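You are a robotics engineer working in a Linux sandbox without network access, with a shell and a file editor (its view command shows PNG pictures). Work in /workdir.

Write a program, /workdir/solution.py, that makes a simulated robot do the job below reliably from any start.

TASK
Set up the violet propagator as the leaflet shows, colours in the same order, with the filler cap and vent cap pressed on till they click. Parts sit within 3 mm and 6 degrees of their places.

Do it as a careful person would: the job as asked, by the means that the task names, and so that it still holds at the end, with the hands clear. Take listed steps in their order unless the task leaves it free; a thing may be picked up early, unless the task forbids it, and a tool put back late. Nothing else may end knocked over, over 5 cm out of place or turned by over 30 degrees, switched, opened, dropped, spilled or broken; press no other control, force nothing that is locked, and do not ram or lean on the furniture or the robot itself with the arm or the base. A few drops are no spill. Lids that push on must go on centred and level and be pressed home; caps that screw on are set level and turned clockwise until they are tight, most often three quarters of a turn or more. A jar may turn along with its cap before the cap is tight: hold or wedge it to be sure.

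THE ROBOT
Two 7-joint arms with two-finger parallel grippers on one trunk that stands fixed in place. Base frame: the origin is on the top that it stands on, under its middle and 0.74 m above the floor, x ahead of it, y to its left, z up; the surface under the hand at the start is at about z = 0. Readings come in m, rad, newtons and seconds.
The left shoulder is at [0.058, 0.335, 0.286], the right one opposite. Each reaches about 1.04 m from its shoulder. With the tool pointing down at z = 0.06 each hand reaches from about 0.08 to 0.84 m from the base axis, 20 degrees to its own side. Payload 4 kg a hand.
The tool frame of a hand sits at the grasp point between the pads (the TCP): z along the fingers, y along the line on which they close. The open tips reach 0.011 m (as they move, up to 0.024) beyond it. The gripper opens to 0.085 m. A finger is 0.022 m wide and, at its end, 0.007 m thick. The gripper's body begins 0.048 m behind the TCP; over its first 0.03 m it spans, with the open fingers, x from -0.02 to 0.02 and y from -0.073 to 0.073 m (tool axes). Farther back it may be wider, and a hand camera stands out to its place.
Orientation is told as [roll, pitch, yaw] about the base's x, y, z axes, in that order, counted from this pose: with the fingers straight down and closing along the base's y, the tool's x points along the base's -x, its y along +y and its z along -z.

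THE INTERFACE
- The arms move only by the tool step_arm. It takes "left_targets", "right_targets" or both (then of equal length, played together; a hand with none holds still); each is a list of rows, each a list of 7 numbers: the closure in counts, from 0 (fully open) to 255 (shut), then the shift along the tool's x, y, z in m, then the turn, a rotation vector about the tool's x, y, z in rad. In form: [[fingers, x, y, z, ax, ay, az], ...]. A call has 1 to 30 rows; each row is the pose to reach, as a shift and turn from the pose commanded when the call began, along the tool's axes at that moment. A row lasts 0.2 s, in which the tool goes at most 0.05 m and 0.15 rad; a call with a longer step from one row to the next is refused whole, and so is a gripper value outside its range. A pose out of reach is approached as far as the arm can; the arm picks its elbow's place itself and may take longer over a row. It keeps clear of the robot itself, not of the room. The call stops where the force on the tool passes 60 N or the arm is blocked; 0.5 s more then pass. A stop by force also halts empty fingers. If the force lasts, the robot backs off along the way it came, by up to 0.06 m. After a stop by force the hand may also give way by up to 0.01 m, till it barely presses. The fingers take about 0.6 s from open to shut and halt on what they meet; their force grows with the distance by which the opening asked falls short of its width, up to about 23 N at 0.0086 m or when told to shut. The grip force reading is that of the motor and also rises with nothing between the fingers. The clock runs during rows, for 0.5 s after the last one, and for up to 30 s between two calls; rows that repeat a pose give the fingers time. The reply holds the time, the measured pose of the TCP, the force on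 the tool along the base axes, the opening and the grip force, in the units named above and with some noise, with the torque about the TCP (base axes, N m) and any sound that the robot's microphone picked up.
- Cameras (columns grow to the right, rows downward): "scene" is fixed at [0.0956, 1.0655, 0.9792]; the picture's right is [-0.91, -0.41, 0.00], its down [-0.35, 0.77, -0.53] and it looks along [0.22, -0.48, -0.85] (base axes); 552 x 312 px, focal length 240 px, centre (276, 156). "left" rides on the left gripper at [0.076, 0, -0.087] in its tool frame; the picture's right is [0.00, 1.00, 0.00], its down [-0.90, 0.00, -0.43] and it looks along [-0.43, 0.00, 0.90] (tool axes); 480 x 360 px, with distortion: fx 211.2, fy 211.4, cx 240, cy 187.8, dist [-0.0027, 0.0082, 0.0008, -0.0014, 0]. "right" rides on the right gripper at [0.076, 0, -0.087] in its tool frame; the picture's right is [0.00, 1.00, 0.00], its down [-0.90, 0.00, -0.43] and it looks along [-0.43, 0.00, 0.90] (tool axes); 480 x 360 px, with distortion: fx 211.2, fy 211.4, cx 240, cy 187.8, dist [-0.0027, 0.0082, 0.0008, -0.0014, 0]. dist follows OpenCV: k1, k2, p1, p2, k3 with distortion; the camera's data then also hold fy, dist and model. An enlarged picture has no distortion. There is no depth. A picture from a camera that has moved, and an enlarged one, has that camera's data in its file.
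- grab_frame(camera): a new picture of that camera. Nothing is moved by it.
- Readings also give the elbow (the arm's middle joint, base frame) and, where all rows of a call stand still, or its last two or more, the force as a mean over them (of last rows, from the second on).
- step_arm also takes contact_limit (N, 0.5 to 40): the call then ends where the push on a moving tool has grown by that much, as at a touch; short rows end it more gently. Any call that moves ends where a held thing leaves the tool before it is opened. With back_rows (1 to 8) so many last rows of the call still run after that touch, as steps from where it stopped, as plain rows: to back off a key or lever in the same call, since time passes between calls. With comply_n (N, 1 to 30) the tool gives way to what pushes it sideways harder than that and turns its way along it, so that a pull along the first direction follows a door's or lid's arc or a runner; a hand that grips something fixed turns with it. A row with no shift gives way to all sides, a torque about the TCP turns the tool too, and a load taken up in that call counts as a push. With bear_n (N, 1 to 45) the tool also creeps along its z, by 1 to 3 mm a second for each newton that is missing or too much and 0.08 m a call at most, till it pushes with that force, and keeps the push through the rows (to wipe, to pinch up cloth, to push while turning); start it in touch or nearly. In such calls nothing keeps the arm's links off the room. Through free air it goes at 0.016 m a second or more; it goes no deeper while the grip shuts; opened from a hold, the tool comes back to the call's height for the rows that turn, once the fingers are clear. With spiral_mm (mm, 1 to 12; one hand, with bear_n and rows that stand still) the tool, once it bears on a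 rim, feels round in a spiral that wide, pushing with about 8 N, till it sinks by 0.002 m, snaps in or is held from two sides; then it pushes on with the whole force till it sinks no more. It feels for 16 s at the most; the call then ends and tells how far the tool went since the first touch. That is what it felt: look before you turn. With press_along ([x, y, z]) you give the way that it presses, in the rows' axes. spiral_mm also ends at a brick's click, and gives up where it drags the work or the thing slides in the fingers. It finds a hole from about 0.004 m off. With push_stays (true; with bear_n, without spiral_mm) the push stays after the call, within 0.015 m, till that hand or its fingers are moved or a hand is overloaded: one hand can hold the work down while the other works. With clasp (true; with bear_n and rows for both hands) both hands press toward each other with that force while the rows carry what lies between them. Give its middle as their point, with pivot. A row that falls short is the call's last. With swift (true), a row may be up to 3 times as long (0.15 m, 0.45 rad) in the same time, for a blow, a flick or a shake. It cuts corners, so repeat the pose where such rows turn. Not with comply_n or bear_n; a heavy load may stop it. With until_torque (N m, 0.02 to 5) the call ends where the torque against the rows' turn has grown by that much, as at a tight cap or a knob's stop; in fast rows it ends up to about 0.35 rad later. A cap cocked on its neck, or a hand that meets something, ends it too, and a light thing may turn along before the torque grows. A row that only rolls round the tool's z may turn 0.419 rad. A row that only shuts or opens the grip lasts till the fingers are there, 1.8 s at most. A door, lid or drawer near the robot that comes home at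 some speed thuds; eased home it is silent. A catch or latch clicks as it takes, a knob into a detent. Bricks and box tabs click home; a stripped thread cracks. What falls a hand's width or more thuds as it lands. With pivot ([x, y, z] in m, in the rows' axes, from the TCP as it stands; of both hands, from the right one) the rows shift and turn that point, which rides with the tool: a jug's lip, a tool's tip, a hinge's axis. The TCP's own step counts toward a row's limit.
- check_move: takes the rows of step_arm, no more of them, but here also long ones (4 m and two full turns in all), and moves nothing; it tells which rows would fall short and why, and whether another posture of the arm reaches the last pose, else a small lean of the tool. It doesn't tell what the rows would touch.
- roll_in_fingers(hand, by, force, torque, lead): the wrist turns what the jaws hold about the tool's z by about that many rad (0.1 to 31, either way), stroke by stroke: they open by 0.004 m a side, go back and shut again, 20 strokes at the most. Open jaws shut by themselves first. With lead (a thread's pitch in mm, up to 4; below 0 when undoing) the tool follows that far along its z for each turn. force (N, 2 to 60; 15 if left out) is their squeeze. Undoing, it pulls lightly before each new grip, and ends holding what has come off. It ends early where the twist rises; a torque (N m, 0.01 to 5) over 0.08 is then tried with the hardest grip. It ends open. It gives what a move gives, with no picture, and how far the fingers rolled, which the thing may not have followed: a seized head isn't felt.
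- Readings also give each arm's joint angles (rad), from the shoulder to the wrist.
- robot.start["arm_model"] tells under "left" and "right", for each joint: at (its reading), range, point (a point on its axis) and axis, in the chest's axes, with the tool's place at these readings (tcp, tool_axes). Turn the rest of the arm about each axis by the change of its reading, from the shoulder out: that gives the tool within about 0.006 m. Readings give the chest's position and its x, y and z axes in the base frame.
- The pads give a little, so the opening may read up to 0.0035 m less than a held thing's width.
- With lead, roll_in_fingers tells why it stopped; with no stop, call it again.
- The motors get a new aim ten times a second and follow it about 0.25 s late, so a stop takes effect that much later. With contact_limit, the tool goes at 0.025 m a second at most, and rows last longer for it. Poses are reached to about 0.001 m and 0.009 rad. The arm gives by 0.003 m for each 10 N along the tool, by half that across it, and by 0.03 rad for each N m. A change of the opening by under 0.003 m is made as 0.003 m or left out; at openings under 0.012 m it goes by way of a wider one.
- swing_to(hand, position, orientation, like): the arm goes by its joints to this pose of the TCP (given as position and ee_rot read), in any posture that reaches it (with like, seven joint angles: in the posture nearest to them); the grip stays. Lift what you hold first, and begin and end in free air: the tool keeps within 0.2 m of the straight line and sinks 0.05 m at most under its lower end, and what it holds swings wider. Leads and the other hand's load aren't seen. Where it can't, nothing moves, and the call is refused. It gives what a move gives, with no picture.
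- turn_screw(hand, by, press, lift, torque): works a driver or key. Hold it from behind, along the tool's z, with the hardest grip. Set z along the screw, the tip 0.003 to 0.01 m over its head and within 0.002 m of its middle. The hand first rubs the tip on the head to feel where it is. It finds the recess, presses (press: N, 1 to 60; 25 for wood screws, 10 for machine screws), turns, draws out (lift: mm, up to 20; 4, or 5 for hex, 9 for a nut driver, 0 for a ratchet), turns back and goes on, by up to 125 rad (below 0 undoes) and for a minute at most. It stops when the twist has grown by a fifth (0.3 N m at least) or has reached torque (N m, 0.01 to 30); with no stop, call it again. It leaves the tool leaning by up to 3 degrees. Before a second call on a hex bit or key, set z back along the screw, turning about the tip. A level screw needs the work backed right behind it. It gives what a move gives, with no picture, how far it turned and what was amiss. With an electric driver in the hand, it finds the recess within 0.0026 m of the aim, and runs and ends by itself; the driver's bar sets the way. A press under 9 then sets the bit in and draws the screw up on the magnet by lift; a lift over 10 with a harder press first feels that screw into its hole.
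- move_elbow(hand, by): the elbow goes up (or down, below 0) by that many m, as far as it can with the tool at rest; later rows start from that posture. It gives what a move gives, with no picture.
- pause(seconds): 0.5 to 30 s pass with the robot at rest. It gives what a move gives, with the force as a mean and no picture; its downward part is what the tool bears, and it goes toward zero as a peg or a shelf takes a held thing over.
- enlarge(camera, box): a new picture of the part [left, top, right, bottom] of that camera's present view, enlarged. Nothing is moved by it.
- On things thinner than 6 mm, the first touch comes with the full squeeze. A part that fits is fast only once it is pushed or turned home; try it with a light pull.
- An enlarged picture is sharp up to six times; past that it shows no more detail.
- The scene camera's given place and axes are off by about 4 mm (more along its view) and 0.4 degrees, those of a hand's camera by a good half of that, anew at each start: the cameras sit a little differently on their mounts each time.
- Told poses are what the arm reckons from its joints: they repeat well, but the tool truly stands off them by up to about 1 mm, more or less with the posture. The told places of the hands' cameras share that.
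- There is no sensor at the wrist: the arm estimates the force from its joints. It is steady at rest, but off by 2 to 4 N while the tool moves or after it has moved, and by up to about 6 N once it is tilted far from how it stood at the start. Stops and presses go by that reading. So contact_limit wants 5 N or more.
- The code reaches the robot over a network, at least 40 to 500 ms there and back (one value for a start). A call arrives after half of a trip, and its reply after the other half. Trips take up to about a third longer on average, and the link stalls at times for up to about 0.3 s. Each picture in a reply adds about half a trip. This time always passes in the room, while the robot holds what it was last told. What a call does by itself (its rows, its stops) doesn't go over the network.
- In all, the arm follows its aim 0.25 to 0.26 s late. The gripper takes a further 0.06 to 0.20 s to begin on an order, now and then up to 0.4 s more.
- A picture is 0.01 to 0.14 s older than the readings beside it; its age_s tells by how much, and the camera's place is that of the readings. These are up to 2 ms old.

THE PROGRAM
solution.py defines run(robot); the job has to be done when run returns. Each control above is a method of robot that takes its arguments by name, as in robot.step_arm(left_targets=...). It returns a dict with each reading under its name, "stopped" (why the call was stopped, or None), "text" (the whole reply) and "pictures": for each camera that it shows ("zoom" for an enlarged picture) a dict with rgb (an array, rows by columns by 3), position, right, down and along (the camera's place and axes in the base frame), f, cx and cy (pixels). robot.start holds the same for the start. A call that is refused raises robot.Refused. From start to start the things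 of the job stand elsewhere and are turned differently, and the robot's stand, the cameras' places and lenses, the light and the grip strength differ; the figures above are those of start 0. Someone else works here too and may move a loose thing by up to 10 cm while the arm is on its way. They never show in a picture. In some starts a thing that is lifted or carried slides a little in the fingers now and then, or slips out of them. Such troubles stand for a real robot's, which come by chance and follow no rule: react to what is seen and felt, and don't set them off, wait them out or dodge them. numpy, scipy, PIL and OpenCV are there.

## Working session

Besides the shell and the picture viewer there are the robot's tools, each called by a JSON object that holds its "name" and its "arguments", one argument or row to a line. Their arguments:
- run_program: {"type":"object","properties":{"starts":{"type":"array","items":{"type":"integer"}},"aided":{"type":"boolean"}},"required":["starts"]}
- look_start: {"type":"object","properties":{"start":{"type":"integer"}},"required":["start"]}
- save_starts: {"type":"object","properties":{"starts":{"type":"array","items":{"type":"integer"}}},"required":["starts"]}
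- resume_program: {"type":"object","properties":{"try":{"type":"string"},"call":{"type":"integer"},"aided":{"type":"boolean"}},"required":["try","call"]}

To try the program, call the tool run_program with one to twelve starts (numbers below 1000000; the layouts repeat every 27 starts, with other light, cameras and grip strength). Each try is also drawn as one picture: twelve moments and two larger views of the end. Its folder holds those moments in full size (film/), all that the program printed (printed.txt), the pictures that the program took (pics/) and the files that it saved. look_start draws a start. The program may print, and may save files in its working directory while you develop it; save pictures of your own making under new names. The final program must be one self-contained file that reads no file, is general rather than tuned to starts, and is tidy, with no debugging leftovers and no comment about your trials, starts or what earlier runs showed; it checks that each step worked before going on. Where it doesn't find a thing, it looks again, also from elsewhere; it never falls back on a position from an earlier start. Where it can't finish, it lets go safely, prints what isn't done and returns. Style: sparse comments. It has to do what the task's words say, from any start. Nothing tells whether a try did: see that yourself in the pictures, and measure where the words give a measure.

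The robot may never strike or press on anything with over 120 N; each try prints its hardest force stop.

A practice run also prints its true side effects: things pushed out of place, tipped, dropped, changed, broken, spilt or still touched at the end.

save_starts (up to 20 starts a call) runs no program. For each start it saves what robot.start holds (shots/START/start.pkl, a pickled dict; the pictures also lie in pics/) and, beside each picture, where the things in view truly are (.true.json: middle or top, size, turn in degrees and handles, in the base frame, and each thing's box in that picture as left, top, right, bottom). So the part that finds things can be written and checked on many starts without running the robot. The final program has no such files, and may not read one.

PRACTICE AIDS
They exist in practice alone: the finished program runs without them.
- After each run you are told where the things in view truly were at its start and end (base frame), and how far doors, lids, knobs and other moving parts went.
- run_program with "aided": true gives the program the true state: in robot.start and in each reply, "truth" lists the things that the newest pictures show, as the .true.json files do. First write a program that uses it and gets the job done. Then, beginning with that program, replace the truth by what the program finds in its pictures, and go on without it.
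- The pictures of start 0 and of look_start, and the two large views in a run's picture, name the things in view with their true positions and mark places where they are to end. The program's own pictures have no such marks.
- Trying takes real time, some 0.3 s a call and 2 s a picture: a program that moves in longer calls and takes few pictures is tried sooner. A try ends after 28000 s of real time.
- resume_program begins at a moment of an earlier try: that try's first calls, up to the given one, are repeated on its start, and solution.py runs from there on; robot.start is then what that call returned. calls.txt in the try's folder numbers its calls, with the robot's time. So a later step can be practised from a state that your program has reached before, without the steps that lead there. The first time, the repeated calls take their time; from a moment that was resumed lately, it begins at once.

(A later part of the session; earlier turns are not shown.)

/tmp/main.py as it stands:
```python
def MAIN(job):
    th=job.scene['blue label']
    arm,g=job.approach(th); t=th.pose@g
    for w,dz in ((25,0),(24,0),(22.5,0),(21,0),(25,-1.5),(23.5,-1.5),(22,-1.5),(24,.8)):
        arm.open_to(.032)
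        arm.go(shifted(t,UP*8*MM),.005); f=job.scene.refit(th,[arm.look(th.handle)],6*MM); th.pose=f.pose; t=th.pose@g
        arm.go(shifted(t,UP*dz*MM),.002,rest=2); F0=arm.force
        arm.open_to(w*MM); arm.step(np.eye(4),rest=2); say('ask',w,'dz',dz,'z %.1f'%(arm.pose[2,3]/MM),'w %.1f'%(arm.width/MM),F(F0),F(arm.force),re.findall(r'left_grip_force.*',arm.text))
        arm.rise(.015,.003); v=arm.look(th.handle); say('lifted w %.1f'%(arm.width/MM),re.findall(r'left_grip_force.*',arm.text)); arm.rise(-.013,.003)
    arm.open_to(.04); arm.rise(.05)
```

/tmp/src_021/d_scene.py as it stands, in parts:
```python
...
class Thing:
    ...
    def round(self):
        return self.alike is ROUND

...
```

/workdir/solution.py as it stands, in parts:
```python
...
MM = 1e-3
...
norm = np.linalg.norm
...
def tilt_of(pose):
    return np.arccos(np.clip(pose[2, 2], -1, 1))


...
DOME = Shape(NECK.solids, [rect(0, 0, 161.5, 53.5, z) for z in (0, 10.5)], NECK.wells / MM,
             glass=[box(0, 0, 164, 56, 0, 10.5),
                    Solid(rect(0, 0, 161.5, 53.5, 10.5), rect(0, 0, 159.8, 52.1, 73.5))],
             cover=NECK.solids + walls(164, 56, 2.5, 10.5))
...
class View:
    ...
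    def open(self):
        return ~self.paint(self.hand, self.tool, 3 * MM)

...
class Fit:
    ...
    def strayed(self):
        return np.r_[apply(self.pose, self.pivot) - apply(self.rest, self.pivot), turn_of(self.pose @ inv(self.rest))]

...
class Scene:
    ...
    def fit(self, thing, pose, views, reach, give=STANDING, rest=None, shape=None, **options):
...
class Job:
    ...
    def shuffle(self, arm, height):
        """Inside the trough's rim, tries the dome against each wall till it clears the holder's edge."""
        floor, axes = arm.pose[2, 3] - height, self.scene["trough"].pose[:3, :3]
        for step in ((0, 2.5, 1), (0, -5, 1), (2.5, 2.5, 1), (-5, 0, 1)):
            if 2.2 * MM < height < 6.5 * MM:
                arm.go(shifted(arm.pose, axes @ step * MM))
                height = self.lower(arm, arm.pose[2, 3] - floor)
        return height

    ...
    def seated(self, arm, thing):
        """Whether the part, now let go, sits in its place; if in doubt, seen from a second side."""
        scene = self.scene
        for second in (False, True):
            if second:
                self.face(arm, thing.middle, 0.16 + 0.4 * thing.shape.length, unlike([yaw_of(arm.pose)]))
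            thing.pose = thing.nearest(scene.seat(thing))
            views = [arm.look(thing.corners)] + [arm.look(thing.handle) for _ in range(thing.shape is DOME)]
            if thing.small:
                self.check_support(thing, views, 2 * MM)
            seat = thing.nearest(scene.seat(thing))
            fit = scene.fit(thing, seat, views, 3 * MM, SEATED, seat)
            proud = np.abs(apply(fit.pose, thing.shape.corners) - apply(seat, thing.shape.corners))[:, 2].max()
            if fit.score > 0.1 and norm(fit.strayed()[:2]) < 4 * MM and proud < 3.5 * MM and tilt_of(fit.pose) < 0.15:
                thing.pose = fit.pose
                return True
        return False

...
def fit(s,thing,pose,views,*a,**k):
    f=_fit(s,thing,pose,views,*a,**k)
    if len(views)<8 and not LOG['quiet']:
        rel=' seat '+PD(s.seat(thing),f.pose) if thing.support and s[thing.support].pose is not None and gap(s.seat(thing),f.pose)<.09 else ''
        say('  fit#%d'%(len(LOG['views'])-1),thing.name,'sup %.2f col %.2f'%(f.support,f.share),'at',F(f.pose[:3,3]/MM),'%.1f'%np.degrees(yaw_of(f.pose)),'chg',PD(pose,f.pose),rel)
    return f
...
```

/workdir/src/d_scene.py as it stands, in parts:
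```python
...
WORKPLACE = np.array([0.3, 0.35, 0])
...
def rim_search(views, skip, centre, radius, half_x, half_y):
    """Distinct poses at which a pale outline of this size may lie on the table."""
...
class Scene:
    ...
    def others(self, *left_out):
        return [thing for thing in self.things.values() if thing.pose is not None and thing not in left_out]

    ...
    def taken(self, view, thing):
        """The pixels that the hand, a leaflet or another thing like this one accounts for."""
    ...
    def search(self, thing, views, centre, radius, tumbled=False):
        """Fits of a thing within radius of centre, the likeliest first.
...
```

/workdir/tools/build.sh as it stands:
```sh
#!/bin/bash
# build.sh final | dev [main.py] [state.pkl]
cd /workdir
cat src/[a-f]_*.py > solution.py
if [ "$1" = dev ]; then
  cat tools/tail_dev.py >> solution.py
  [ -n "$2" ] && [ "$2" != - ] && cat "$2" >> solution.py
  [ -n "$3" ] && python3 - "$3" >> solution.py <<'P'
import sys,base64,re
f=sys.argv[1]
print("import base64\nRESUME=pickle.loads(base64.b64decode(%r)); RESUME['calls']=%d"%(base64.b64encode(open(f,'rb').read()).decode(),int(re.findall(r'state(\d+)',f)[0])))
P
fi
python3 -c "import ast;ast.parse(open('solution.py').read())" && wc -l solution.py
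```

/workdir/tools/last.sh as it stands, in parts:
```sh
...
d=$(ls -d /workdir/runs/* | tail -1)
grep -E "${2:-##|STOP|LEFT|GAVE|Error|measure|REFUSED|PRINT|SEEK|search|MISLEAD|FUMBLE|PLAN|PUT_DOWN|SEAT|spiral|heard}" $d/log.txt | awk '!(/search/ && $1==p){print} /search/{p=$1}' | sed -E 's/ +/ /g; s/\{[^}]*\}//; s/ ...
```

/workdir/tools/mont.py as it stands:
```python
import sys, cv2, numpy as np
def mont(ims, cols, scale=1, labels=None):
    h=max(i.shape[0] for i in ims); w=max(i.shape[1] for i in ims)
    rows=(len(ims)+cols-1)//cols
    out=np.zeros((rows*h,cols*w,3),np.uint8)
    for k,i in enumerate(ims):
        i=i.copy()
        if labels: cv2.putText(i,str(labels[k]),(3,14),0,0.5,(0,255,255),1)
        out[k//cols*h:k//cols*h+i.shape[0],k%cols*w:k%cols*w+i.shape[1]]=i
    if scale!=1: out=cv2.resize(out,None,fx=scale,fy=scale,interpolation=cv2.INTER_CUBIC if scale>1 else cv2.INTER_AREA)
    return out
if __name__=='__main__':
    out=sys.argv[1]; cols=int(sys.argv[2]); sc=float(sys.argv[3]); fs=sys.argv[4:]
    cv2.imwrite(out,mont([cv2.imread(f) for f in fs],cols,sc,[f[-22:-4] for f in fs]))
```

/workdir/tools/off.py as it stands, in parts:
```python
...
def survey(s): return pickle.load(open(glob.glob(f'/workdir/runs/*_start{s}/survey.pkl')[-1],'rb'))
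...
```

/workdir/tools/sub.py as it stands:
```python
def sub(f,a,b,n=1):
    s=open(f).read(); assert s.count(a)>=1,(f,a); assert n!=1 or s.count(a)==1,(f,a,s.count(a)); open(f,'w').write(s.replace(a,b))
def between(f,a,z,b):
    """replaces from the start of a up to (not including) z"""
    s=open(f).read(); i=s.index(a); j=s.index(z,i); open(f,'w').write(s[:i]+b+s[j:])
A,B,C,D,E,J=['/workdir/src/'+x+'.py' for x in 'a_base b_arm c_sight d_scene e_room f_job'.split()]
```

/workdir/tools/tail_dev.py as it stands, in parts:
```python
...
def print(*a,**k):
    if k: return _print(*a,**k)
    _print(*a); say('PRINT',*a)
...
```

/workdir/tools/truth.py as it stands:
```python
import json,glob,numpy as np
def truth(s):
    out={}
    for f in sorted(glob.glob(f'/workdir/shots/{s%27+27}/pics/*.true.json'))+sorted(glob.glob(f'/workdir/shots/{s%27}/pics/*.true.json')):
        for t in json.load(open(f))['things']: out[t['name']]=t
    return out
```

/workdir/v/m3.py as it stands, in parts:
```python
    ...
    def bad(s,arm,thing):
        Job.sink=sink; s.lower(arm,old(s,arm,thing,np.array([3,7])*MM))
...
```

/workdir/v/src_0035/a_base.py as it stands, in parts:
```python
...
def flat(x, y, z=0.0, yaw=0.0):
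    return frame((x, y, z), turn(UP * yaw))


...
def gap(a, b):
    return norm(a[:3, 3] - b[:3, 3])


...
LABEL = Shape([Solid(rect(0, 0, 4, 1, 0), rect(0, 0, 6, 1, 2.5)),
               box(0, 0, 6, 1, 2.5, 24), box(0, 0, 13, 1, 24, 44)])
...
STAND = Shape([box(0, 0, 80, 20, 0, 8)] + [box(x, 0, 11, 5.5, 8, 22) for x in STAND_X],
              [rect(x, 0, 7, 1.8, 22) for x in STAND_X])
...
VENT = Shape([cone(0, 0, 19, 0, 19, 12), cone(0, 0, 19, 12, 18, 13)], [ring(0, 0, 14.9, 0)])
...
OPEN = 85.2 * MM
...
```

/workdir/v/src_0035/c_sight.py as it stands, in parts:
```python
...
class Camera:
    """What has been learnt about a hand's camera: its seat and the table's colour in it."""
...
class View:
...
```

```bash
cd /workdir; d=$(ls -d runs/* | tail -n 1); grep -E "BIAS|LEFT|spiral|SEAT|PRINT|SEEK|search|STOP|Error|PLAN|heard" $d/log.txt | sed -E 's/ +/ /g; s/\{[^}]*\}//' | cut -c1-110 | head -70
```

```text
 335 716.0 BIAS (0, 3)
 346 733.9 LEFT 7.2 of 12.9 dome
 347 745.7 l step_arm  moved [-4.7,0.6,-5.4] z 144.2 F [-0.8,0.9,2.1] w 32.8 stopped in row 3 (left hand): it 
 349 748.8 LEFT 1.3 of 4.3 dome
 353 751.7 SEAT dome True
 353 751.7 PLAN dome left hold 0 yaw -179 pitch 0 inpart 0 0.2s
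 363 769.9 BIAS (0, -3)
 378 787.2 LEFT 10.3 of 10.8 dome
 379 804.5 l step_arm  moved [-2.,-2.,-3.4] z 148.5 F [-0.6,4.1,2.8] w 32.8 
 381 807.0 LEFT 7.3 of 7.0 dome
 382 809.4 BIAS (0, 0)
 394 824.5 LEFT 7.5 of 13.2 dome
 395 837.0 l step_arm  moved [0.8,2.8,-7.5] z 141.7 F [-0.5,0.,0.3] w 32.8 stopped in row 3 (left hand): it sa
 397 840.1 LEFT -0.2 of 2.2 dome
 401 843.5 SEAT dome True
 401 843.5 PLAN dome left hold 0 yaw 180 pitch 0 inpart 0 0.2s
 411 860.1 BIAS (3, 0)
 420 873.9 LEFT 7.1 of 13.1 dome
 421 879.9 l step_arm  moved [1.6,2.4,-6.6] z 141.6 F [-0.9,-0.3,0.7] w 32.8 stopped in row 3 (left hand): it 
 423 882.9 LEFT 0.7 of 3.1 dome
 427 886.0 SEAT dome True
 427 886.0 PLAN dome left hold 0 yaw 179 pitch 0 inpart 0 0.2s
 437 901.6 BIAS (-3, 2)
 446 915.7 LEFT 9.0 of 12.7 dome
 447 928.2 l step_arm  moved [-1.4,-4.9,-6.9] z 143.3 F [-1.7,1.2,1.1] w 32.8 stopped in row 3 (left hand): it
 449 931.2 LEFT 2.3 of 4.4 dome
 451 934.0 LEFT 1.0 of 3.0 dome
 455 936.9 SEAT dome True
 455 936.9 PLAN dome left hold 0 yaw 178 pitch 0 inpart 0 0.2s
 465 953.2 BIAS (-2, -2.5)
 476 968.0 LEFT 8.4 of 9.9 dome
 477 985.4 l step_arm  moved [-10.2,-2.3,-4.] z 146.2 F [0.5,-2.9,7.] w 32.8 
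 479 987.7 LEFT 5.7 of 5.7 dome
 481 990.3 LEFT 6.0 of 6.6 dome
 483 992.9 LEFT 5.9 of 6.3 dome
 485 995.7 LEFT 4.5 of 6.3 dome
 487 998.6 LEFT 4.0 of 5.9 dome
 488 1001.1 BIAS (0, 0)
 496 1013.8 LEFT 4.9 of 12.6 dome
 497 1031.2 l step_arm  moved [-2.2,-7.1,-6.4] z 138.1 F [3.8,0.9,6.4] w 32.8 
 499 1033.8 LEFT -1.4 of -1.4 dome
 503 1036.7 SEAT dome True
 503 1036.7 PLAN dome left hold 0 yaw 180 pitch 0 inpart 0 0.2s
 513 1053.8 BIAS (2, 2.5)
 524 1068.8 LEFT 8.8 of 10.2 dome
 525 1084.4 l step_arm  moved [-2.3,-0.2,-7.] z 143.7 F [-1.,-0.5,-1.6] w 32.8 stopped in row 3 (left hand): i
 527 1087.3 LEFT 1.9 of 4.1 dome
 534 1095.6 SEAT dome False
 534 1095.6 PRINT Trying again: the dome is not where it was.
 534 1095.6 SEEK dome
 536 1098.7 search#245 dome score 0.10 sup 0.73 col 1.00 at [308.7,638.4,45.] 90.0 tilt 5 free
 536 1098.7 search#234 dome score 0.00 sup 0.24 col 1.00 at [88.8,610.4,0.] 92.1 tilt 0 
 538 1106.1 search#265 dome score 0.08 sup 0.69 col 1.00 at [308.8,638.5,45.] 89.9 tilt 5 free
 538 1106.1 search#258 dome score 0.00 sup 0.24 col 1.00 at [87.1,650.5,0.] 92.2 tilt 0 
 540 1116.2 search#285 dome score 0.09 sup 0.70 col 1.00 at [308.6,638.5,44.9] 90.0 tilt 4 free
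 540 1116.2 search#277 dome score 0.00 sup 0.35 col 1.00 at [92.8,281.3,29.4] 90.8 tilt 5 free
 540 1116.2 PLAN dome left hold 0 yaw 180 pitch 4 inpart 0 0.2s
 549 1142.8 STOP step_arm [302.2,639.6,146.7] [301.8,638.9,181.3] w 40.0
 550 1142.8 PRINT Trying again: the dome is not where it was.
 550 1142.8 SEEK dome
 553 1146.1 search#325 dome score 0.11 sup 0.76 col 1.00 at [305.5,638.5,42.4] 90.6 tilt 4 free
 553 1146.1 search#316 dome score 0.01 sup 0.27 col 1.00 at [344.9,274.1,-0.] 88.5 tilt 0 
 555 1151.6 search#345 dome score 0.11 sup 0.76 col 1.00 at [305.7,638.1,43.9] 90.6 tilt 4 free
 555 1151.6 search#334 dome score 0.00 sup 0.21 col 1.00 at [88.9,585.5,0.] 91.5 tilt 0 
 557 1162.6 search#365 dome score 0.10 sup 0.75 col 1.00 at [305.9,637.9,44.4] 90.5 tilt 4 free
 557 1162.6 search#364 dome score 0.00 sup 0.27 col 1.00 at [117.4,1036.,0.] 95.6 tilt 0 
 557 1162.6 PLAN dome left hold 0 yaw -179 pitch 4 inpart 0 0.2s
 567 1188.2 BIAS (0, 0)
 578 1204.6 LEFT 1.1 of 10.1 dome
 582 1207.7 SEAT dome True
```

```bash
cd /workdir; python3 - <<'P'
exec(open('/workdir/tools/sub.py').read())
sub(J,"if 2.2 * MM < height < 6.5 * MM:","if 1.7 * MM < height < 6.5 * MM:")
sub(J,"""            if fit.score > 0.1 and norm(fit.strayed()[:2]) < 4 * MM and proud < 3.5 * MM and tilt_of(fit.pose) < 0.15:
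""","""            flush = proud < (3 if thing.shape is DOME else 3.5) * MM and tilt_of(fit.pose) < 0.15
            if flush and fit.score > 0.1 and norm(fit.strayed()[:2]) < 4 * MM:
""")
P
tools/build.sh final; awk 'length>120' solution.py | wc -l; cp solution.py v/final_b.py; tools/build.sh dev
```

```text
1986 solution.py
0
2133 solution.py
```

{"name": "run_program", "arguments": {
  "starts": [176,178,179,180]
}}

```text
start 176: the program ran to its end; ended at 704 s after 351 calls; force stops 0; side effects: none; picture: runs/041_start176/film.png
truly, at the start (base frame, m): water trough middle [0.216, 0.56, 0.024], turned -166.0 degrees; pot holder middle [0.283, 0.915, 0.034], turned -3.0 degrees; pink pot middle [0.208, 0.228, 0.037], turned -48.0 degrees; pink plant label middle [0.318, 0.34, 0.03], turned -76.0 degrees; blue pot middle [0.173, 0.414, 0.037], turned -1.0 degrees; blue plant label middle [0.299, 0.417, 0.03], turned -76.0 degrees; yellow pot middle [0.412, 0.255, 0.037], turned 130.0 degrees; yellow plant label middle [0.328, 0.301, 0.03], turned -76.0 degrees; purple pot middle [0.203, 0.338, 0.037], turned -18.0 degrees; purple plant label middle [0.307, 0.378, 0.03], turned -76.0 degrees; clear dome middle [0.361, 1.062, 0.048], turned 5.0 degrees; filler cap middle [0.266, 0.725, 0.008], turned -76.0 degrees; vent cap middle [0.116, 0.727, 0.007], turned -110.0 degrees; hanger hook middle [0.295, 0.115, 0.071], turned -90.0 degrees; hook block middle [0.295, 0.115, 0.01], turned -90.0 degrees; perch ring middle [0.26, -0.045, 0.006], turned -90.0 degrees
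truly, at the end (base frame, m): water trough middle [0.216, 0.555, 0.024], turned -166.0 degrees; pot holder middle [0.215, 0.554, 0.038], turned -166.0 degrees; pink pot middle [0.334, 0.569, 0.048], turned 27.0 degrees; pink plant label middle [0.321, 0.617, 0.066], turned 14.0 degrees; blue pot middle [0.266, 0.552, 0.048], turned -22.0 degrees; blue plant label middle [0.253, 0.6, 0.066], turned 14.0 degrees; yellow pot middle [0.172, 0.529, 0.048], turned -160.0 degrees; yellow plant label middle [0.16, 0.58, 0.066], turned 14.0 degrees; purple pot middle [0.104, 0.514, 0.048], turned 92.0 degrees; purple plant label middle [0.092, 0.563, 0.066], turned 14.0 degrees; clear dome middle [0.216, 0.555, 0.088], turned -166.0 degrees; filler cap middle [0.207, 0.588, 0.052], turned -112.0 degrees; vent cap middle [0.216, 0.555, 0.134], turned 156.0 degrees; nectar dish middle [0.25, -0.27, 0.048], turned -90.0 degrees
The propagator is set up.

start 178: the program ran to its end; ended at 1452 s after 579 calls; force stops 0; side effects: none; picture: runs/041_start178/film.png
truly, at the start (base frame, m): water trough middle [0.447, 0.552, 0.024], turned -92.0 degrees; pot holder middle [0.33, 0.799, 0.034], turned 2.0 degrees; pink pot middle [0.285, 0.689, 0.037], turned 131.0 degrees; pink plant label middle [0.469, 0.202, 0.03], turned -119.0 degrees; blue pot middle [0.308, 0.321, 0.037], turned -146.0 degrees; blue plant label middle [0.507, 0.272, 0.03], turned -119.0 degrees; yellow pot middle [0.306, 0.432, 0.037], turned -79.0 degrees; yellow plant label middle [0.449, 0.167, 0.03], turned -119.0 degrees; purple pot middle [0.583, 0.199, 0.037], turned 162.0 degrees; purple plant label middle [0.487, 0.238, 0.03], turned -119.0 degrees; clear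 dome middle [0.296, 0.978, 0.048], turned 8.0 degrees; filler cap middle [0.15, 0.653, 0.008], turned 10.0 degrees; vent cap middle [0.204, 0.477, 0.007], turned 75.0 degrees; hanger hook middle [0.395, 0.015, 0.071], turned -90.0 degrees; hook block middle [0.395, 0.015, 0.01], turned -90.0 degrees; ant moat middle [0.285, 0.015, 0.013], turned -90.0 degrees
truly, at the end (base frame, m): water trough middle [0.447, 0.556, 0.024], turned -93.0 degrees; pot holder middle [0.445, 0.557, 0.038], turned -93.0 degrees; pink pot middle [0.466, 0.674, 0.048], turned 109.0 degrees; pink plant label middle [0.415, 0.677, 0.066], turned -93.0 degrees; blue pot middle [0.462, 0.604, 0.048], turned -131.0 degrees; blue plant label middle [0.41, 0.608, 0.066], turned -94.0 degrees; yellow pot middle [0.457, 0.508, 0.048], turned -82.0 degrees; yellow plant label middle [0.405, 0.511, 0.066], turned -93.0 degrees; purple pot middle [0.454, 0.437, 0.048], turned -163.0 degrees; clear dome middle [0.447, 0.556, 0.088], turned 87.0 degrees; filler cap middle [0.411, 0.558, 0.052], turned 15.0 degrees; vent cap middle [0.447, 0.556, 0.134], turned 58.0 degrees; nectar dish middle [0.35, -0.37, 0.048], turned -90.0 degrees
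Trying again: the dome is not where it was.
Trying again: the dome is nowhere to be seen.
Trying again: the dome is nowhere to be seen.
The propagator is set up.

start 179: the program ran to its end; ended at 782 s after 368 calls; force stops 0; side effects: none; picture: runs/041_start179/film.png
truly, at the start (base frame, m): water trough middle [0.429, 0.236, 0.024], turned -85.0 degrees; pot holder middle [0.346, 0.537, 0.034], turned 6.0 degrees; pink pot middle [0.171, -0.088, 0.037], turned 130.0 degrees; pink plant label middle [0.441, -0.063, 0.03], turned -81.0 degrees; blue pot middle [0.194, 0.076, 0.037], turned 100.0 degrees; blue plant label middle [0.429, 0.016, 0.03], turned -81.0 degrees; yellow pot middle [0.537, -0.116, 0.037], turned 129.0 degrees; yellow plant label middle [0.448, -0.102, 0.03], turned -81.0 degrees; purple pot middle [0.261, 0.215, 0.037], turned -9.0 degrees; purple plant label middle [0.434, -0.023, 0.03], turned -81.0 degrees; clear dome middle [0.355, 0.738, 0.048], turned 14.0 degrees; filler cap middle [0.259, 0.281, 0.008], turned 20.0 degrees; vent cap middle [0.279, 0.361, 0.007], turned -158.0 degrees; label stand middle [0.438, -0.043, 0.011], turned -81.0 degrees; propagator leaflet middle [0.635, 0.274, 0.133], turned -91.0 degrees; hanger hook middle [0.395, -0.285, 0.071], turned -90.0 degrees
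truly, at the end (base frame, m): water trough middle [0.431, 0.232, 0.024], turned -83.0 degrees; pot holder middle [0.432, 0.231, 0.038], turned -83.0 degrees; pink pot middle [0.433, 0.35, 0.048], turned -146.0 degrees; pink plant label middle [0.385, 0.344, 0.066], turned -83.0 degrees; blue pot middle [0.441, 0.28, 0.048], turned 153.0 degrees; blue plant label middle [0.393, 0.274, 0.066], turned -83.0 degrees; yellow pot middle [0.452, 0.185, 0.048], turned 151.0 degrees; yellow plant label middle [0.4, 0.179, 0.066], turned -83.0 degrees; purple pot middle [0.459, 0.116, 0.048], turned 3.0 degrees; purple plant label middle [0.412, 0.11, 0.066], turned -83.0 degrees; clear dome middle [0.431, 0.231, 0.088], turned -84.0 degrees; filler cap middle [0.399, 0.227, 0.052], turned 29.0 degrees; vent cap middle [0.431, 0.231, 0.134], turned -41.0 degrees; hanger hook middle [0.395, -0.285, 0.071], turned -90.0 degrees; ant moat middle [0.285, -0.285, 0.013], turned -90.0 degrees
The propagator is set up.

start 180: the program ran to its end; ended at 639 s after 350 calls; force stops 0; side effects: none; picture: runs/041_start180/film.png
truly, at the start (base frame, m): water trough middle [0.347, 0.588, 0.024], turned -89.0 degrees; pot holder middle [0.259, 0.847, 0.034], turned -3.0 degrees; pink pot middle [0.157, 0.567, 0.037], turned -37.0 degrees; pink plant label middle [0.281, 0.259, 0.03], turned -65.0 degrees; blue pot middle [0.21, 0.409, 0.037], turned -27.0 degrees; blue plant label middle [0.248, 0.332, 0.03], turned -65.0 degrees; yellow pot middle [0.14, 0.256, 0.037], turned -68.0 degrees; yellow plant label middle [0.298, 0.223, 0.03], turned -65.0 degrees; purple pot middle [0.428, 0.222, 0.037], turned -37.0 degrees; purple plant label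 middle [0.264, 0.295, 0.03], turned -65.0 degrees; clear dome middle [0.365, 1.033, 0.048], turned 10.0 degrees; filler cap middle [0.249, 0.556, 0.008], turned -47.0 degrees; vent cap middle [0.08, 0.607, 0.007], turned -14.0 degrees; hanger hook middle [0.295, 0.065, 0.071], turned -90.0 degrees; hook block middle [0.295, 0.065, 0.01], turned -90.0 degrees; perch ring middle [0.26, -0.095, 0.006], turned -90.0 degrees
truly, at the end (base frame, m): water trough middle [0.347, 0.589, 0.024], turned -89.0 degrees; pot holder middle [0.347, 0.588, 0.038], turned -89.0 degrees; pink pot middle [0.359, 0.705, 0.048], turned -72.0 degrees; pink plant label middle [0.309, 0.705, 0.066], turned -89.0 degrees; blue pot middle [0.36, 0.636, 0.048], turned 25.0 degrees; blue plant label middle [0.311, 0.636, 0.066], turned -89.0 degrees; yellow pot middle [0.362, 0.54, 0.048], turned -99.0 degrees; yellow plant label middle [0.309, 0.539, 0.066], turned -89.0 degrees; purple pot middle [0.362, 0.47, 0.048], turned 0.0 degrees; purple plant label middle [0.312, 0.469, 0.066], turned 91.0 degrees; clear dome middle [0.346, 0.588, 0.088], turned -89.0 degrees; filler cap middle [0.313, 0.587, 0.052], turned -59.0 degrees; vent cap middle [0.346, 0.588, 0.134], turned -69.0 degrees; nectar dish middle [0.25, -0.32, 0.048], turned -90.0 degrees; feeder leaflet middle [0.514, -0.24, 0.133], turned -90.0 degrees
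The propagator is set up.
```

```bash
cd /workdir; L=runs/041_start178/log.txt; grep -E "purple label" $L | tail -n 4 | sed -E 's/ +/ /g' | cut -c1-170; n=$(grep -n "PLAN dome" $L | head -1 | cut -d: -f1); sed -n "$n,\$p" $L | grep -E "PLAN|STOP|PRINT|SEEK|SWEEP|search|measure|LEFT|SEAT|fit#.*dome" | awk '!(/search/ && $1==p){print} /search/{p=$1}' | sed -E 's/ +/ /g' | cut -c1-150 | head -64
```

```text
 263 543.7 LEFT 0.8 of 18.5 purple label
 266 547.0 fit#262 purple label sup 0.87 col 0.84 at [401.9,437.7,43.7] 87.5 chg [-0.2,3.8,-0.6][1.2,1.2,0.3] seat [0.2,-3.8,-0.6][1.9,-1.9,-179.7]
 266 547.0 SEAT purple label True
 266 547.0 STATE after set_in purple label
 289 591.7 PLAN dome left hold 0 yaw 70 pitch 43 inpart 43 3.0s
 300 621.2 measure#303 dome score 0.04 sup 0.35 col 1.00 at [-419.4,-261.6,-0.] -2.9 tilt 0 chg [-48.8,-273.7,-0.8][0.,-0.,1.6]
 300 621.2 PRINT Trying again: the dome is not where it was.
 300 621.2 SEEK dome
 303 640.2 search#315 dome score 0.04 sup 0.54 col 1.00 at [-497.2,-413.5,-0.] 0.2 tilt 0 
 315 675.5 search#325 dome score 0.00 sup 0.23 col 1.00 at [-78.5,220.4,-0.2] 90.3 tilt 0 
 317 678.5 search#337 dome score 0.00 sup 0.19 col 1.00 at [-131.5,200.1,1.7] 90.4 tilt 0 
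 320 693.5 search#350 dome score 0.01 sup 0.29 col 1.00 at [-1.1,178.6,-1.8] 90.5 tilt 0 
 351 759.8 SWEEP 11
 351 759.8 search#-1 dome score 0.04 sup 0.52 col 1.00 at [-270.1,-594.1,-0.] -0.8 tilt 0 
 359 789.8 search#362 dome score 0.03 sup 0.50 col 1.00 at [-556.4,-1036.5,-0.7] 1.0 tilt 0 
 368 818.0 search#373 dome score 0.02 sup 0.45 col 1.00 at [-255.7,-907.3,-0.7] 0.2 tilt 0 
 377 851.7 search#387 dome score 0.04 sup 0.53 col 1.00 at [-223.7,-966.5,-0.2] -0.3 tilt 0 
 377 851.7 PRINT Trying again: the dome is nowhere to be seen.
 377 851.7 SEEK dome
 388 887.8 search#400 dome score 0.04 sup 0.54 col 1.00 at [-499.5,-413.3,0.] 0.4 tilt 0 
 400 927.9 search#425 dome score 0.00 sup 0.24 col 1.00 at [-82.1,129.5,5.] 88.3 tilt 3 free
 402 931.2 search#437 dome score 0.00 sup 0.29 col 1.00 at [-225.5,239.2,-1.8] 0.6 tilt 2 free
 405 948.2 search#462 dome score 0.00 sup 0.26 col 1.00 at [-11.5,221.9,0.1] 90.5 tilt 0 
 422 992.1 SWEEP 5
 422 992.1 search#510 dome score 0.03 sup 0.50 col 1.00 at [-421.5,57.4,0.] 178.8 tilt 0 
 430 1028.6 search#522 dome score 0.01 sup 0.32 col 1.00 at [-238.4,-220.9,0.] 102.7 tilt 0 
 433 1042.9 search#552 dome score 0.00 sup 0.24 col 1.00 at [-229.4,-116.7,-0.] 0.2 tilt 0 
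 435 1047.5 search#570 dome score 0.01 sup 0.37 col 1.00 at [-30.5,-223.4,-0.1] 62.2 tilt 0 
 437 1055.0 search#584 dome score 0.02 sup 0.45 col 1.00 at [136.4,-42.9,0.] 165.6 tilt 0 
 442 1069.2 search#604 dome score 0.01 sup 0.31 col 1.00 at [-683.,176.5,0.] 0.1 tilt 0 
 447 1087.8 search#624 dome score 0.01 sup 0.35 col 1.00 at [-100.5,283.3,-0.] 89.5 tilt 0 
 452 1103.2 search#643 dome score 0.01 sup 0.27 col 1.00 at [25.7,-187.3,6.9] 89.8 tilt 5 free
 455 1116.3 search#664 dome score 0.00 sup 0.23 col 1.00 at [23.7,-168.2,0.] 100.4 tilt 0 
 457 1123.8 search#684 dome score 0.00 sup 0.22 col 1.00 at [24.1,-190.5,0.] 101.4 tilt 0 
 457 1123.8 PRINT Trying again: the dome is nowhere to be seen.
 457 1123.8 SEEK dome
 462 1147.9 search#706 dome score 0.04 sup 0.55 col 1.00 at [-493.7,-413.5,-0.] 0.4 tilt 0 
 475 1196.0 search#723 dome score 0.00 sup 0.30 col 1.00 at [-226.3,238.4,-1.5] 0.6 tilt 2 free
 477 1200.1 search#747 dome score 0.00 sup 0.23 col 1.00 at [-83.4,126.6,6.1] 88.6 tilt 2 free
 480 1217.7 search#772 dome score 0.00 sup 0.21 col 1.00 at [-738.9,-24.2,0.3] 175.7 tilt 0 
 514 1286.6 SWEEP 11
 514 1286.6 search#-1 dome score 0.04 sup 0.56 col 1.00 at [295.7,980.3,0.] 7.8 tilt 0 
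 518 1312.2 search#784 dome score 0.06 sup 0.61 col 1.00 at [296.5,978.3,-0.] 7.0 tilt 0 
 521 1319.7 search#804 dome score 0.06 sup 0.63 col 1.00 at [295.5,978.6,-0.2] 7.2 tilt 0 
 526 1337.9 search#824 dome score 0.06 sup 0.64 col 1.00 at [295.6,978.6,-0.2] 7.2 tilt 0 
 526 1337.9 PLAN dome left hold 0 yaw 97 pitch -9 inpart 9 0.4s
 531 1353.0 measure#835 dome score 0.39 sup 0.73 col 1.00 at [296.3,979.,0.] 7.3 tilt 0 chg [0.7,0.3,0.3][0.2,-0.1,0.1]
 534 1362.6 fit#854 dome sup 0.76 col 1.00 at [296.4,978.6,-0.2] 6.9 chg [0.1,-0.4,-0.2][-0.2,-0.,-0.4] 
 537 1367.2 fit#855 dome sup 0.62 col 1.00 at [296.7,979.2,35.4] 7.1 chg [-0.1,0.2,0.2][0.4,0.1,0.3] 
 537 1367.2 fit#856 dome sup 0.62 col 1.00 at [296.7,979.2,35.4] 7.1 chg [-0.1,0.2,0.2][0.4,0.1,0.3] 
 543 1376.6 fit#857 dome sup 0.79 col 1.00 at [447.9,555.7,109.7] 87.5 chg [-0.,-0.5,0.1][-0.1,0.,0.2] seat [-1.9,0.9,69.9][-0.2,0.2,-179.7]
 543 1376.6 fit#858 dome sup 0.79 col 1.00 at [447.9,555.7,109.7] 87.5 chg [-0.,-0.5,0.2][-0.1,0.,0.2] seat [-1.9,0.9,69.9][-0.2,0.2,-179.7]
 543 1376.6 measure#859 trough score 0.57 sup 0.83 col 1.00 at [447.4,553.5,-0.6] -92.8 tilt 0 chg [0.4,0.5,-0.5][0.2,-0.,0.]
 548 1389.3 LEFT 7.3 of 10.2 dome
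 549 1401.3 l step_arm {'bear_n': 10, 'spiral_mm': 5, 'press_along': [0.15141537443494477, -0.0029654062248725384, 0.9884657762161758]} moved [0.2,3.2
 551 1404.4 LEFT 0.0 of 2.2 dome
 555 1407.5 fit#871 dome sup 0.77 col 1.00 at [447.6,556.5,39.4] 86.8 chg [2.4,-2.1,-0.][-0.2,-0.1,-0.3] seat [-2.4,2.1,-0.][0.2,-0.3,179.7]
 555 1407.5 SEAT dome True
 555 1407.5 PLAN vent cap left hold 0 yaw -91 pitch -26 inpart 26 1.2s
 560 1416.4 measure#872 vent cap score 0.75 sup 0.93 col 0.88 at [204.7,478.4,0.2] 14.6 tilt 0 chg [-0.3,-1.6,4.6][-0.,-0.1,0.6]
 570 1431.1 fit#878 dome sup 0.82 col 1.00 at [447.5,556.3,39.9] 86.8 chg [-0.3,0.2,-0.1][-0.,-0.,0.] seat [-2.2,2.,0.4][0.,0.,179.7]
 573 1439.2 LEFT 1.4 of 14.2 vent cap
 579 1451.7 PRINT The propagator is set up.
```

View /workdir/runs/041_start178/film.png

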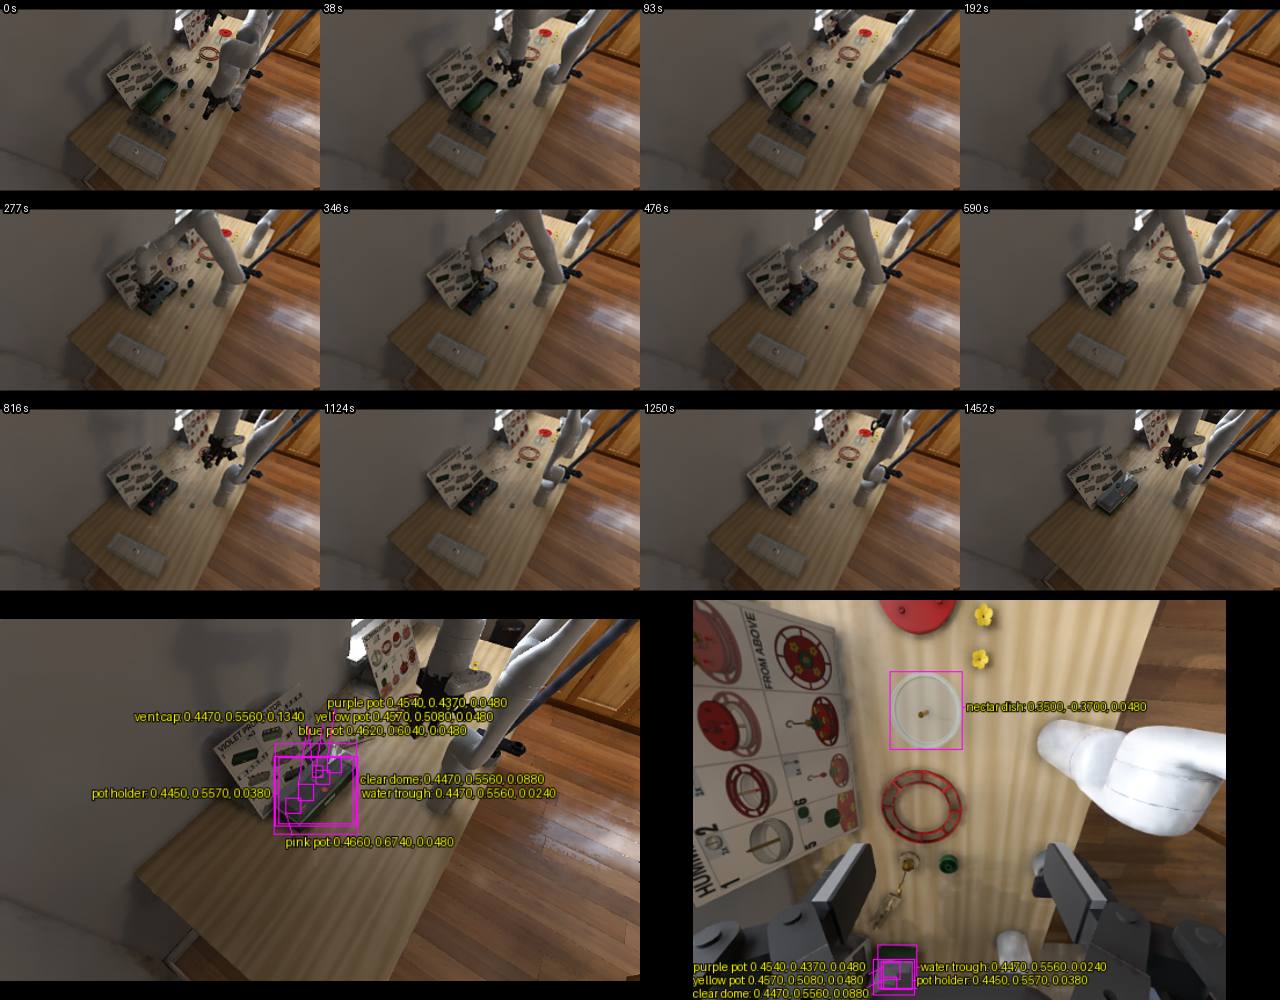

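```bash
cd /workdir; L=runs/041_start178/log.txt; grep -E "search#.* dome" $L | head -2 | sed -E 's/ +/ /g'; grep -E "^ 2(5[6-9]|6[0-6]) " $L | sed -E 's/ +/ /g' | cut -c1-175; cat tools/t_find.py; ls runs/041_start178/pics | tail -n 12; for d in runs/0[2-4]*; do [ -f $d/survey.pkl ] && grep -m2 -E "search#.* dome" $d/log.txt | awk -v d=${d:5} '{printf "%s %s %s %s | ", (NR==1?d:""), $6,$8,$12} END{print ""}'; done
```

```text
 31 59.1 search#-1 dome score 0.03 sup 0.47 col 1.00 at [-349.1,7.4,0.6] -4.5 tilt 0 
 31 59.1 search#-1 dome score 0.02 sup 0.43 col 1.00 at [364.7,-475.6,-1.4] 100.2 tilt 0 
 260 535.5 fit#254 purple label sup 1.00 col 1.00 at [406.1,438.4,79.2] 86.7 chg [0.,0.1,0.2][0.1,-0.1,0.] seat [-0.4,0.7,35.1][0.1,0.1,179.6]
 260 535.5 fit#255 purple label sup 1.00 col 0.99 at [406.,437.3,81.4] 86.9 chg [-1.,0.1,2.4][0.,-0.5,0.2] seat [0.7,0.7,37.3][0.8,0.,179.8]
 260 535.5 GRIP purple label [0.,0.,-0.2] [-0.1,-0.1,-0.]
 260 535.5 measure#256 holder score 0.82 sup 0.93 col 1.00 at [447.8,553.8,4.1] -92.8 tilt 0 chg [0.2,0.5,0.1][0.,0.,0.1]
 260 535.5 fit#257 holder sup 0.92 col 1.00 at [447.8,553.7,4.] -92.8 chg [0.2,-0.,-0.1][-0.,-0.,-0.] seat [0.2,-0.,0.2][0.,0.,-0.]
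 262 538.4 fit#258 purple label sup 1.00 col 0.99 at [406.2,438.3,62.7] 87.3 chg [-0.1,-0.1,-0.1][-0.1,0.,0.] seat [-0.7,0.3,18.7][-0.1,0.1,-179.9]
 262 538.4 fit#259 purple label sup 1.00 col 0.99 at [406.2,438.4,62.4] 87.3 chg [0.1,-0.1,-0.3][-0.1,0.1,0.1] seat [-0.8,0.3,18.4][-0.,0.1,-179.9]
 262 538.4 GRIP purple label [0.,-0.,0.1] [0.1,0.,-0.]
 262 538.4 fit#260 holder sup 0.98 col 1.00 at [447.9,553.6,4.2] -92.8 chg [0.1,0.1,0.1][-0.,-0.,-0.] seat [0.1,0.1,0.4][-0.,-0.,-0.]
 263 543.7 l step_arm {'contact_limit': 6} moved [0.,-0.5,-17.7] z 94.9 F [-0.2,-2.2,2.2] w 2.0 TOUCH19
 263 543.7 LEFT 0.8 of 18.5 purple label
 266 547.0 fit#261 holder sup 0.89 col 0.97 at [447.5,553.8,4.3] -92.8 chg [-0.2,-0.3,0.1][-0.,-0.,0.] seat [-0.2,-0.3,0.5][-0.,-0.,0.]
 266 547.0 fit#262 purple label sup 0.87 col 0.84 at [401.9,437.7,43.7] 87.5 chg [-0.2,3.8,-0.6][1.2,1.2,0.3] seat [0.2,-3.8,-0.6][1.9,-1.9,-179.7]
 266 547.0 SEAT purple label True
 266 547.0 STATE after set_in purple label
 266 547.0 PLAN filler cap left hold 0 yaw 170 pitch -0 inpart 0 1.0s
import sys,time
from off import *
def dpose(thing,pose,t):
    tp=tpose(t); d=(pose[:2,3]-tp[:2,3])/MM
    y=0 if thing.alike is ROUND else np.degrees(wrap((yaw_of(pose)-yaw_of(tp))*len(thing.alike))/len(thing.alike))
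    return norm(d),y
for s in map(int,sys.argv[1:]):
    t0=time.time(); cam,V=load_views(s); T=truth(s); T={**{n:dict(centre=[0,0,0],foot_top_z=[0,0],yaw=0) for n in NAMES.values()},**T}; sc=Scene(); sc.leaflets=leaflets_among(raised_points(V)); c=np.array([.3,.35,0]); out=[]
    for th in sc.things.values():
        if th.shape in (LABEL,STAND): continue
        fits=sc.search(th,V,c,.85)
        if not fits: out.append(th.name+' NONE'); continue
        sc.place(th,fits[0].pose); d,y=dpose(th,th.pose,T[NAMES[th.name]])
        alt=[f.score for f in fits[1:] if gap(f.pose,fits[0].pose)>.03]
        out.append('%s %.0f/%.0f %.2f%s'%(th.name[:3],d,y,fits[0].score,'(%.2f)'%alt[0] if alt else '')+('!!!' if d>12 or abs(y)>5 else ''))
    ok=sc.search_labels(V,c,.85)
    out.append('lab '+(str([round(dpose(sc[k+' label'],sc[k+' label'].pose,T[k+' plant label'])[0]) for k in ORDER]) if ok else 'NONE'))
    print(s,'|'.join(out),'%.0fs'%(time.time()-t0))
612_zoom.json
612_zoom.png
615_zoom.json
615_zoom.png
618_zoom.json
618_zoom.png
621_zoom.json
621_zoom.png
622_zoom.json
622_zoom.png
624_zoom.json
624_zoom.png






022_start120 0.35 0.67 [626.2,299.4,-0.4] | 
022_start122 0.02 0.27 [-25.7,-122.5,0.] |  0.01 0.26 [-20.9,-149.4,0.] | 
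022_start130 0.45 0.68 [269.,1010.6,0.1] | 
029_start147 0.08 0.69 [627.5,298.4,-0.] |  0.01 0.37 [-335.3,9.3,-0.] | 
029_start148 0.06 0.62 [469.2,792.1,-0.1] |  0.02 0.41 [446.,796.,0.1] | 
029_start149 0.08 0.69 [358.4,1055.9,-0.1] |  0.03 0.47 [335.1,1053.6,-0.1] | 
029_start150 0.06 0.61 [332.7,602.1,-0.] |  0.02 0.42 [320.5,-545.2,-0.] | 
029_start151 0.04 0.52 [299.9,975.,-0.1] |  0.01 0.32 [222.6,-366.6,-0.] | 
029_start152 0.05 0.60 [355.4,735.8,-0.4] |  0.02 0.40 [327.5,-450.9,0.] | 
032_start153 0.06 0.61 [362.4,1033.5,0.1] |  0.01 0.33 [226.5,-351.6,0.] | 
032_start154 0.08 0.69 [171.1,1023.7,-0.2] |  0.01 0.37 [138.7,1014.5,-0.1] | 
032_start155 0.06 0.62 [296.9,980.2,0.1] |  0.01 0.33 [219.7,-373.8,0.] | 
032_start156 0.07 0.66 [320.5,591.5,-0.6] |  0.02 0.40 [324.8,-546.,-0.] | 
033_start162 0.08 0.69 [255.4,960.,-1.7] |  0.02 0.44 [229.7,961.8,-0.7] | 
033_start163 0.07 0.65 [274.,795.9,-0.8] |  0.02 0.41 [198.,-521.2,0.2] | 
033_start164 0.05 0.58 [508.1,771.5,-2.6] |  0.02 0.42 [495.9,773.6,-0.4] | 
036_start165 0.04 0.55 [315.5,974.1,-1.] |  0.04 0.53 [-336.6,-0.1,-0.2] | 
036_start167 0.09 0.70 [291.4,1103.6,-2.1] |  0.01 0.36 [318.2,1095.7,-0.5] | 
036_start168 0.08 0.69 [334.4,658.7,-2.8] |  0.02 0.44 [312.9,658.9,-0.9] | 
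037_start169 0.05 0.59 [483.3,1011.5,-1.8] |  0.01 0.35 [309.7,-148.9,-2.] | 
037_start170 0.08 0.69 [248.9,736.6,-4.3] |  0.02 0.44 [279.5,-406.5,1.2] | 
037_start171 0.07 0.65 [373.5,1080.6,2.4] |  0.02 0.44 [355.1,1078.9,1.3] | 
038_start166 0.06 0.62 [171.5,1087.2,1.2] |  0.01 0.32 [338.3,-271.,-1.8] | 
038_start172 0.07 0.65 [217.9,968.1,-1.3] |  0.01 0.32 [211.7,-166.5,-1.4] | 
038_start173 0.06 0.61 [334.8,1043.3,1.8] |  0.01 0.34 [316.4,1040.9,1.2] | 
038_start174 0.04 0.56 [624.5,298.5,-4.7] |  0.01 0.38 [-74.9,-212.2,0.2] | 
041_start176 0.07 0.65 [359.4,1058.1,2.3] |  0.01 0.34 [226.7,22.8,-0.8] | 
041_start178 0.03 0.47 [-349.1,7.4,0.6] |  0.02 0.43 [364.7,-475.6,-1.4] | 
041_start179 0.09 0.71 [355.3,733.3,-3.2] |  0.02 0.42 [482.5,-251.8,1.4] | 
041_start180 0.05 0.60 [364.7,1027.9,-0.7] |  0.01 0.34 [224.2,-12.5,-1.8] | 
```

```bash
cd /workdir/tools; cat off.py | head -40; cat state.py; cat > t_dome.py <<'P'
import sys,time,glob,re,pickle
from off import *
def load(run):
    st=pickle.load(open(sorted(glob.glob(run+'/state*.pkl'))[0],'rb')); pics=pickle.load(open(run+'/survey.pkl','rb'))[2]
    cam=Camera(); cam.table=st['arms'][0]['cam']['table']; V=[View(p,cam,OPEN) for p in pics]; sc=Scene(); sc.leaflets=st['scene']['leaflets']
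    for n,d in st['things'].items():
        if sc[n].shape not in (LABEL,STAND,DOME,VENT): sc[n].pose=d['pose']
    true=st['things']['dome']['pose'] if '178' not in run else flat(.296,.978,0,np.radians(7.5))
    return sc,V,true
if __name__=='__main__':
  for run in sys.argv[1:]:
    t0=time.time(); sc,V,true=load(run); th=sc['dome']
    fits=sc.search(th,V,WORKPLACE,.85); good=[f for f in fits if gap(f.pose,true)<.012]; bad=[f for f in fits if gap(f.pose,true)>.06]
    skip=[sc.taken(v,th) for v in V]; out=rim_search(V,skip,WORKPLACE,1.03,.162,.054)
    rank=[(k,round(gap(p,true)/MM)) for k,p in enumerate(out) if gap(p,true)<.04]
    near=lambda p:min(gap(p,o.pose) for o in sc.others(th))
    print(run[-12:],'true %.3f'%(good[0].score if good else 0),'from truth %.2f'%sc.fit(th,true,V,6*MM).support,'rank',rank,'near %.2f'%near(true),'| false',['%.3f %.2f'%(f.score,near(f.pose)) for f in bad[:3]],'%.0fs'%(time.time()-t0),flush=True)
P
(python3 t_dome.py ../runs/041_start178 ../runs/029_start151 ../runs/038_start174 & python3 t_dome.py ../runs/036_start165 ../runs/041_start180 ../runs/033_start164; wait)
```

```text
import sys,pickle,glob,os
sys.path.insert(0,'/workdir/tools')
from truth import truth
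from mont import mont
for f in sorted(glob.glob('/workdir/src/[a-f]_*.py')): exec(compile(open(f).read(),f,'exec'),globals())
SURV=[0,4,7,9,12,16,21,23,24,25]
NAMES={'trough':'water trough','holder':'pot holder','dome':'clear dome','filler cap':'filler cap','vent cap':'vent cap',**{c+' pot':c+' pot' for c in ORDER},**{c+' label':c+' plant label' for c in ORDER}}
def tpose(t): return flat(*t['centre'][:2],t['foot_top_z'][0],np.radians(t['yaw']))
def survey(s): return pickle.load(open(glob.glob(f'/workdir/runs/*_start{s}/survey.pkl')[-1],'rb'))
def load_views(s):
    m,c,log=survey(s); cam=Camera(); V=[View(p,cam,OPEN) for p in log]
    g=np.mgrid[0.1:0.45:0.01,0.1:0.7:0.01].reshape(2,-1).T; sp=np.c_[g,0*g[:,0]]; t=np.vstack([v.at(v.tint,sp[v.shows(sp)]) for v in V]); cam.table=np.median(t[t[:,0]-t[:,2]>.15],0)
    return cam,V
def bgr(v,gain=None):
    a=(v.tone**2-4)[...,::-1]
    return np.clip(a*(gain or 140/np.percentile(a,75)),0,255).astype(np.uint8).copy()
def classes(v):
    im=np.zeros(v.tone.shape,np.uint8)
    for k,c in dict(wood=(60,90,120),grey=(90,90,90),green=(0,160,0),blue=(255,60,0),purple=(200,0,130),pink=(200,150,255),red=(0,0,255),yellow=(0,255,255)).items(): im[v.colours[k]]=c
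    im[~v.open]//=4
    return im
def draw(v,fits,im=None):
    im=bgr(v) if im is None else im
    for f in fits:
        d=norm(f.pose[:3,3]-v.eye)
        p,a=f.shape.edge_points(apply(inv(f.pose),v.eye),max(5*d/v.f,.5*MM)); p=apply(f.pose,p)
        p=p[v.shows(p,f.blockers)]
        for u in v.project(p): cv2.circle(im,tuple(np.round(u*16).astype(int)),11,(255,255,0),-1,cv2.LINE_AA,4)
    return im
import sys
from off import *
class Fake:
    class Refused(Exception): pass
    def __init__(s,start): s.start=start
def load_job(run,n=None):
    d=glob.glob(f'/workdir/runs/{run}*')[0]; s=int(d.split('start')[-1])
    f=sorted(glob.glob(d+'/state*.pkl'))[-1] if n is None else d+'/state%03d.pkl'%n
    st=pickle.load(open(f,'rb'))
    start=pickle.load(open(f'/workdir/shots/{s if s<39 else s%27}/start.pkl','rb')); start['arm_model']=st['model'] or start['arm_model']
    job=Job(Fake(start))
    for n,x in st['things'].items(): vars(job.scene[n]).update(x)
    vars(job.scene).update(st['scene'])
    for n,k in st.get('holds',{}).items(): job.scene[n].hold=job.scene[n].holds[k]
    for a,x in zip(job.arms,st['arms']):
        vars(a.camera).update(x['cam']); a.closure=x['closure']; a.held=x['held'] and job.scene[x['held']]; a.grip=x['grip']
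        if 'joints' in x: a.joints,a.width=x['joints'],x['width']; a.pose=a.kin.forward(a.joints)[0]
    return job
def map_of(job,arm=0):
    r=job.room(job.arms[arm]); h=r.heights[0][600:1700,700:2500]
    im=cv2.applyColorMap(np.clip(h*1.5,0,255).astype(np.uint8),cv2.COLORMAP_TURBO); im[h==0]=30
    g=np.mgrid[0:1100:10,0:1800:10].reshape(2,-1).T; p=(g+(600,700))*MM+r.CORNER
    for u in g[(p@r.walls[:,:2].T+r.walls[:,2]).max(1)>0]: im[u[0]:u[0]+4,u[1]:u[1]+4]=140
    return cv2.resize(im[::-1,::-1],None,fx=.36,fy=.36,interpolation=cv2.INTER_AREA)
if __name__=='__main__':
    cv2.imwrite('/workdir/v/f.png',mont([map_of(load_job(r)) for r in sys.argv[1:]],2,1,sys.argv[1:]))
041_start178 true 0.000 from truth 0.63 rank [(14, 15)] near 0.18 | false ['0.026 0.73', '0.020 0.71', '0.012 0.72'] 25s
036_start165 true 0.042 from truth 0.57 rank [(0, 7)] near 0.19 | false ['0.038 0.60', '0.009 0.35', '0.008 0.53'] 26s
041_start180 true 0.049 from truth 0.59 rank [(0, 7)] near 0.21 | false ['0.010 0.28', '0.007 0.14', '0.007 0.39'] 25s
029_start151 true 0.038 from truth 0.54 rank [(0, 12)] near 0.18 | false ['0.009 0.67', '0.008 0.44', '0.007 0.14'] 26s
033_start164 true 0.041 from truth 0.58 rank [(0, 16), (5, 31)] near 0.23 | false ['0.016 0.71', '0.012 0.63', '0.010 0.47'] 25s
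038_start174 true 0.046 from truth 0.57 rank [(0, 9)] near 0.17 | false ['0.014 0.06', '0.014 0.23', '0.010 0.26'] 27s
```

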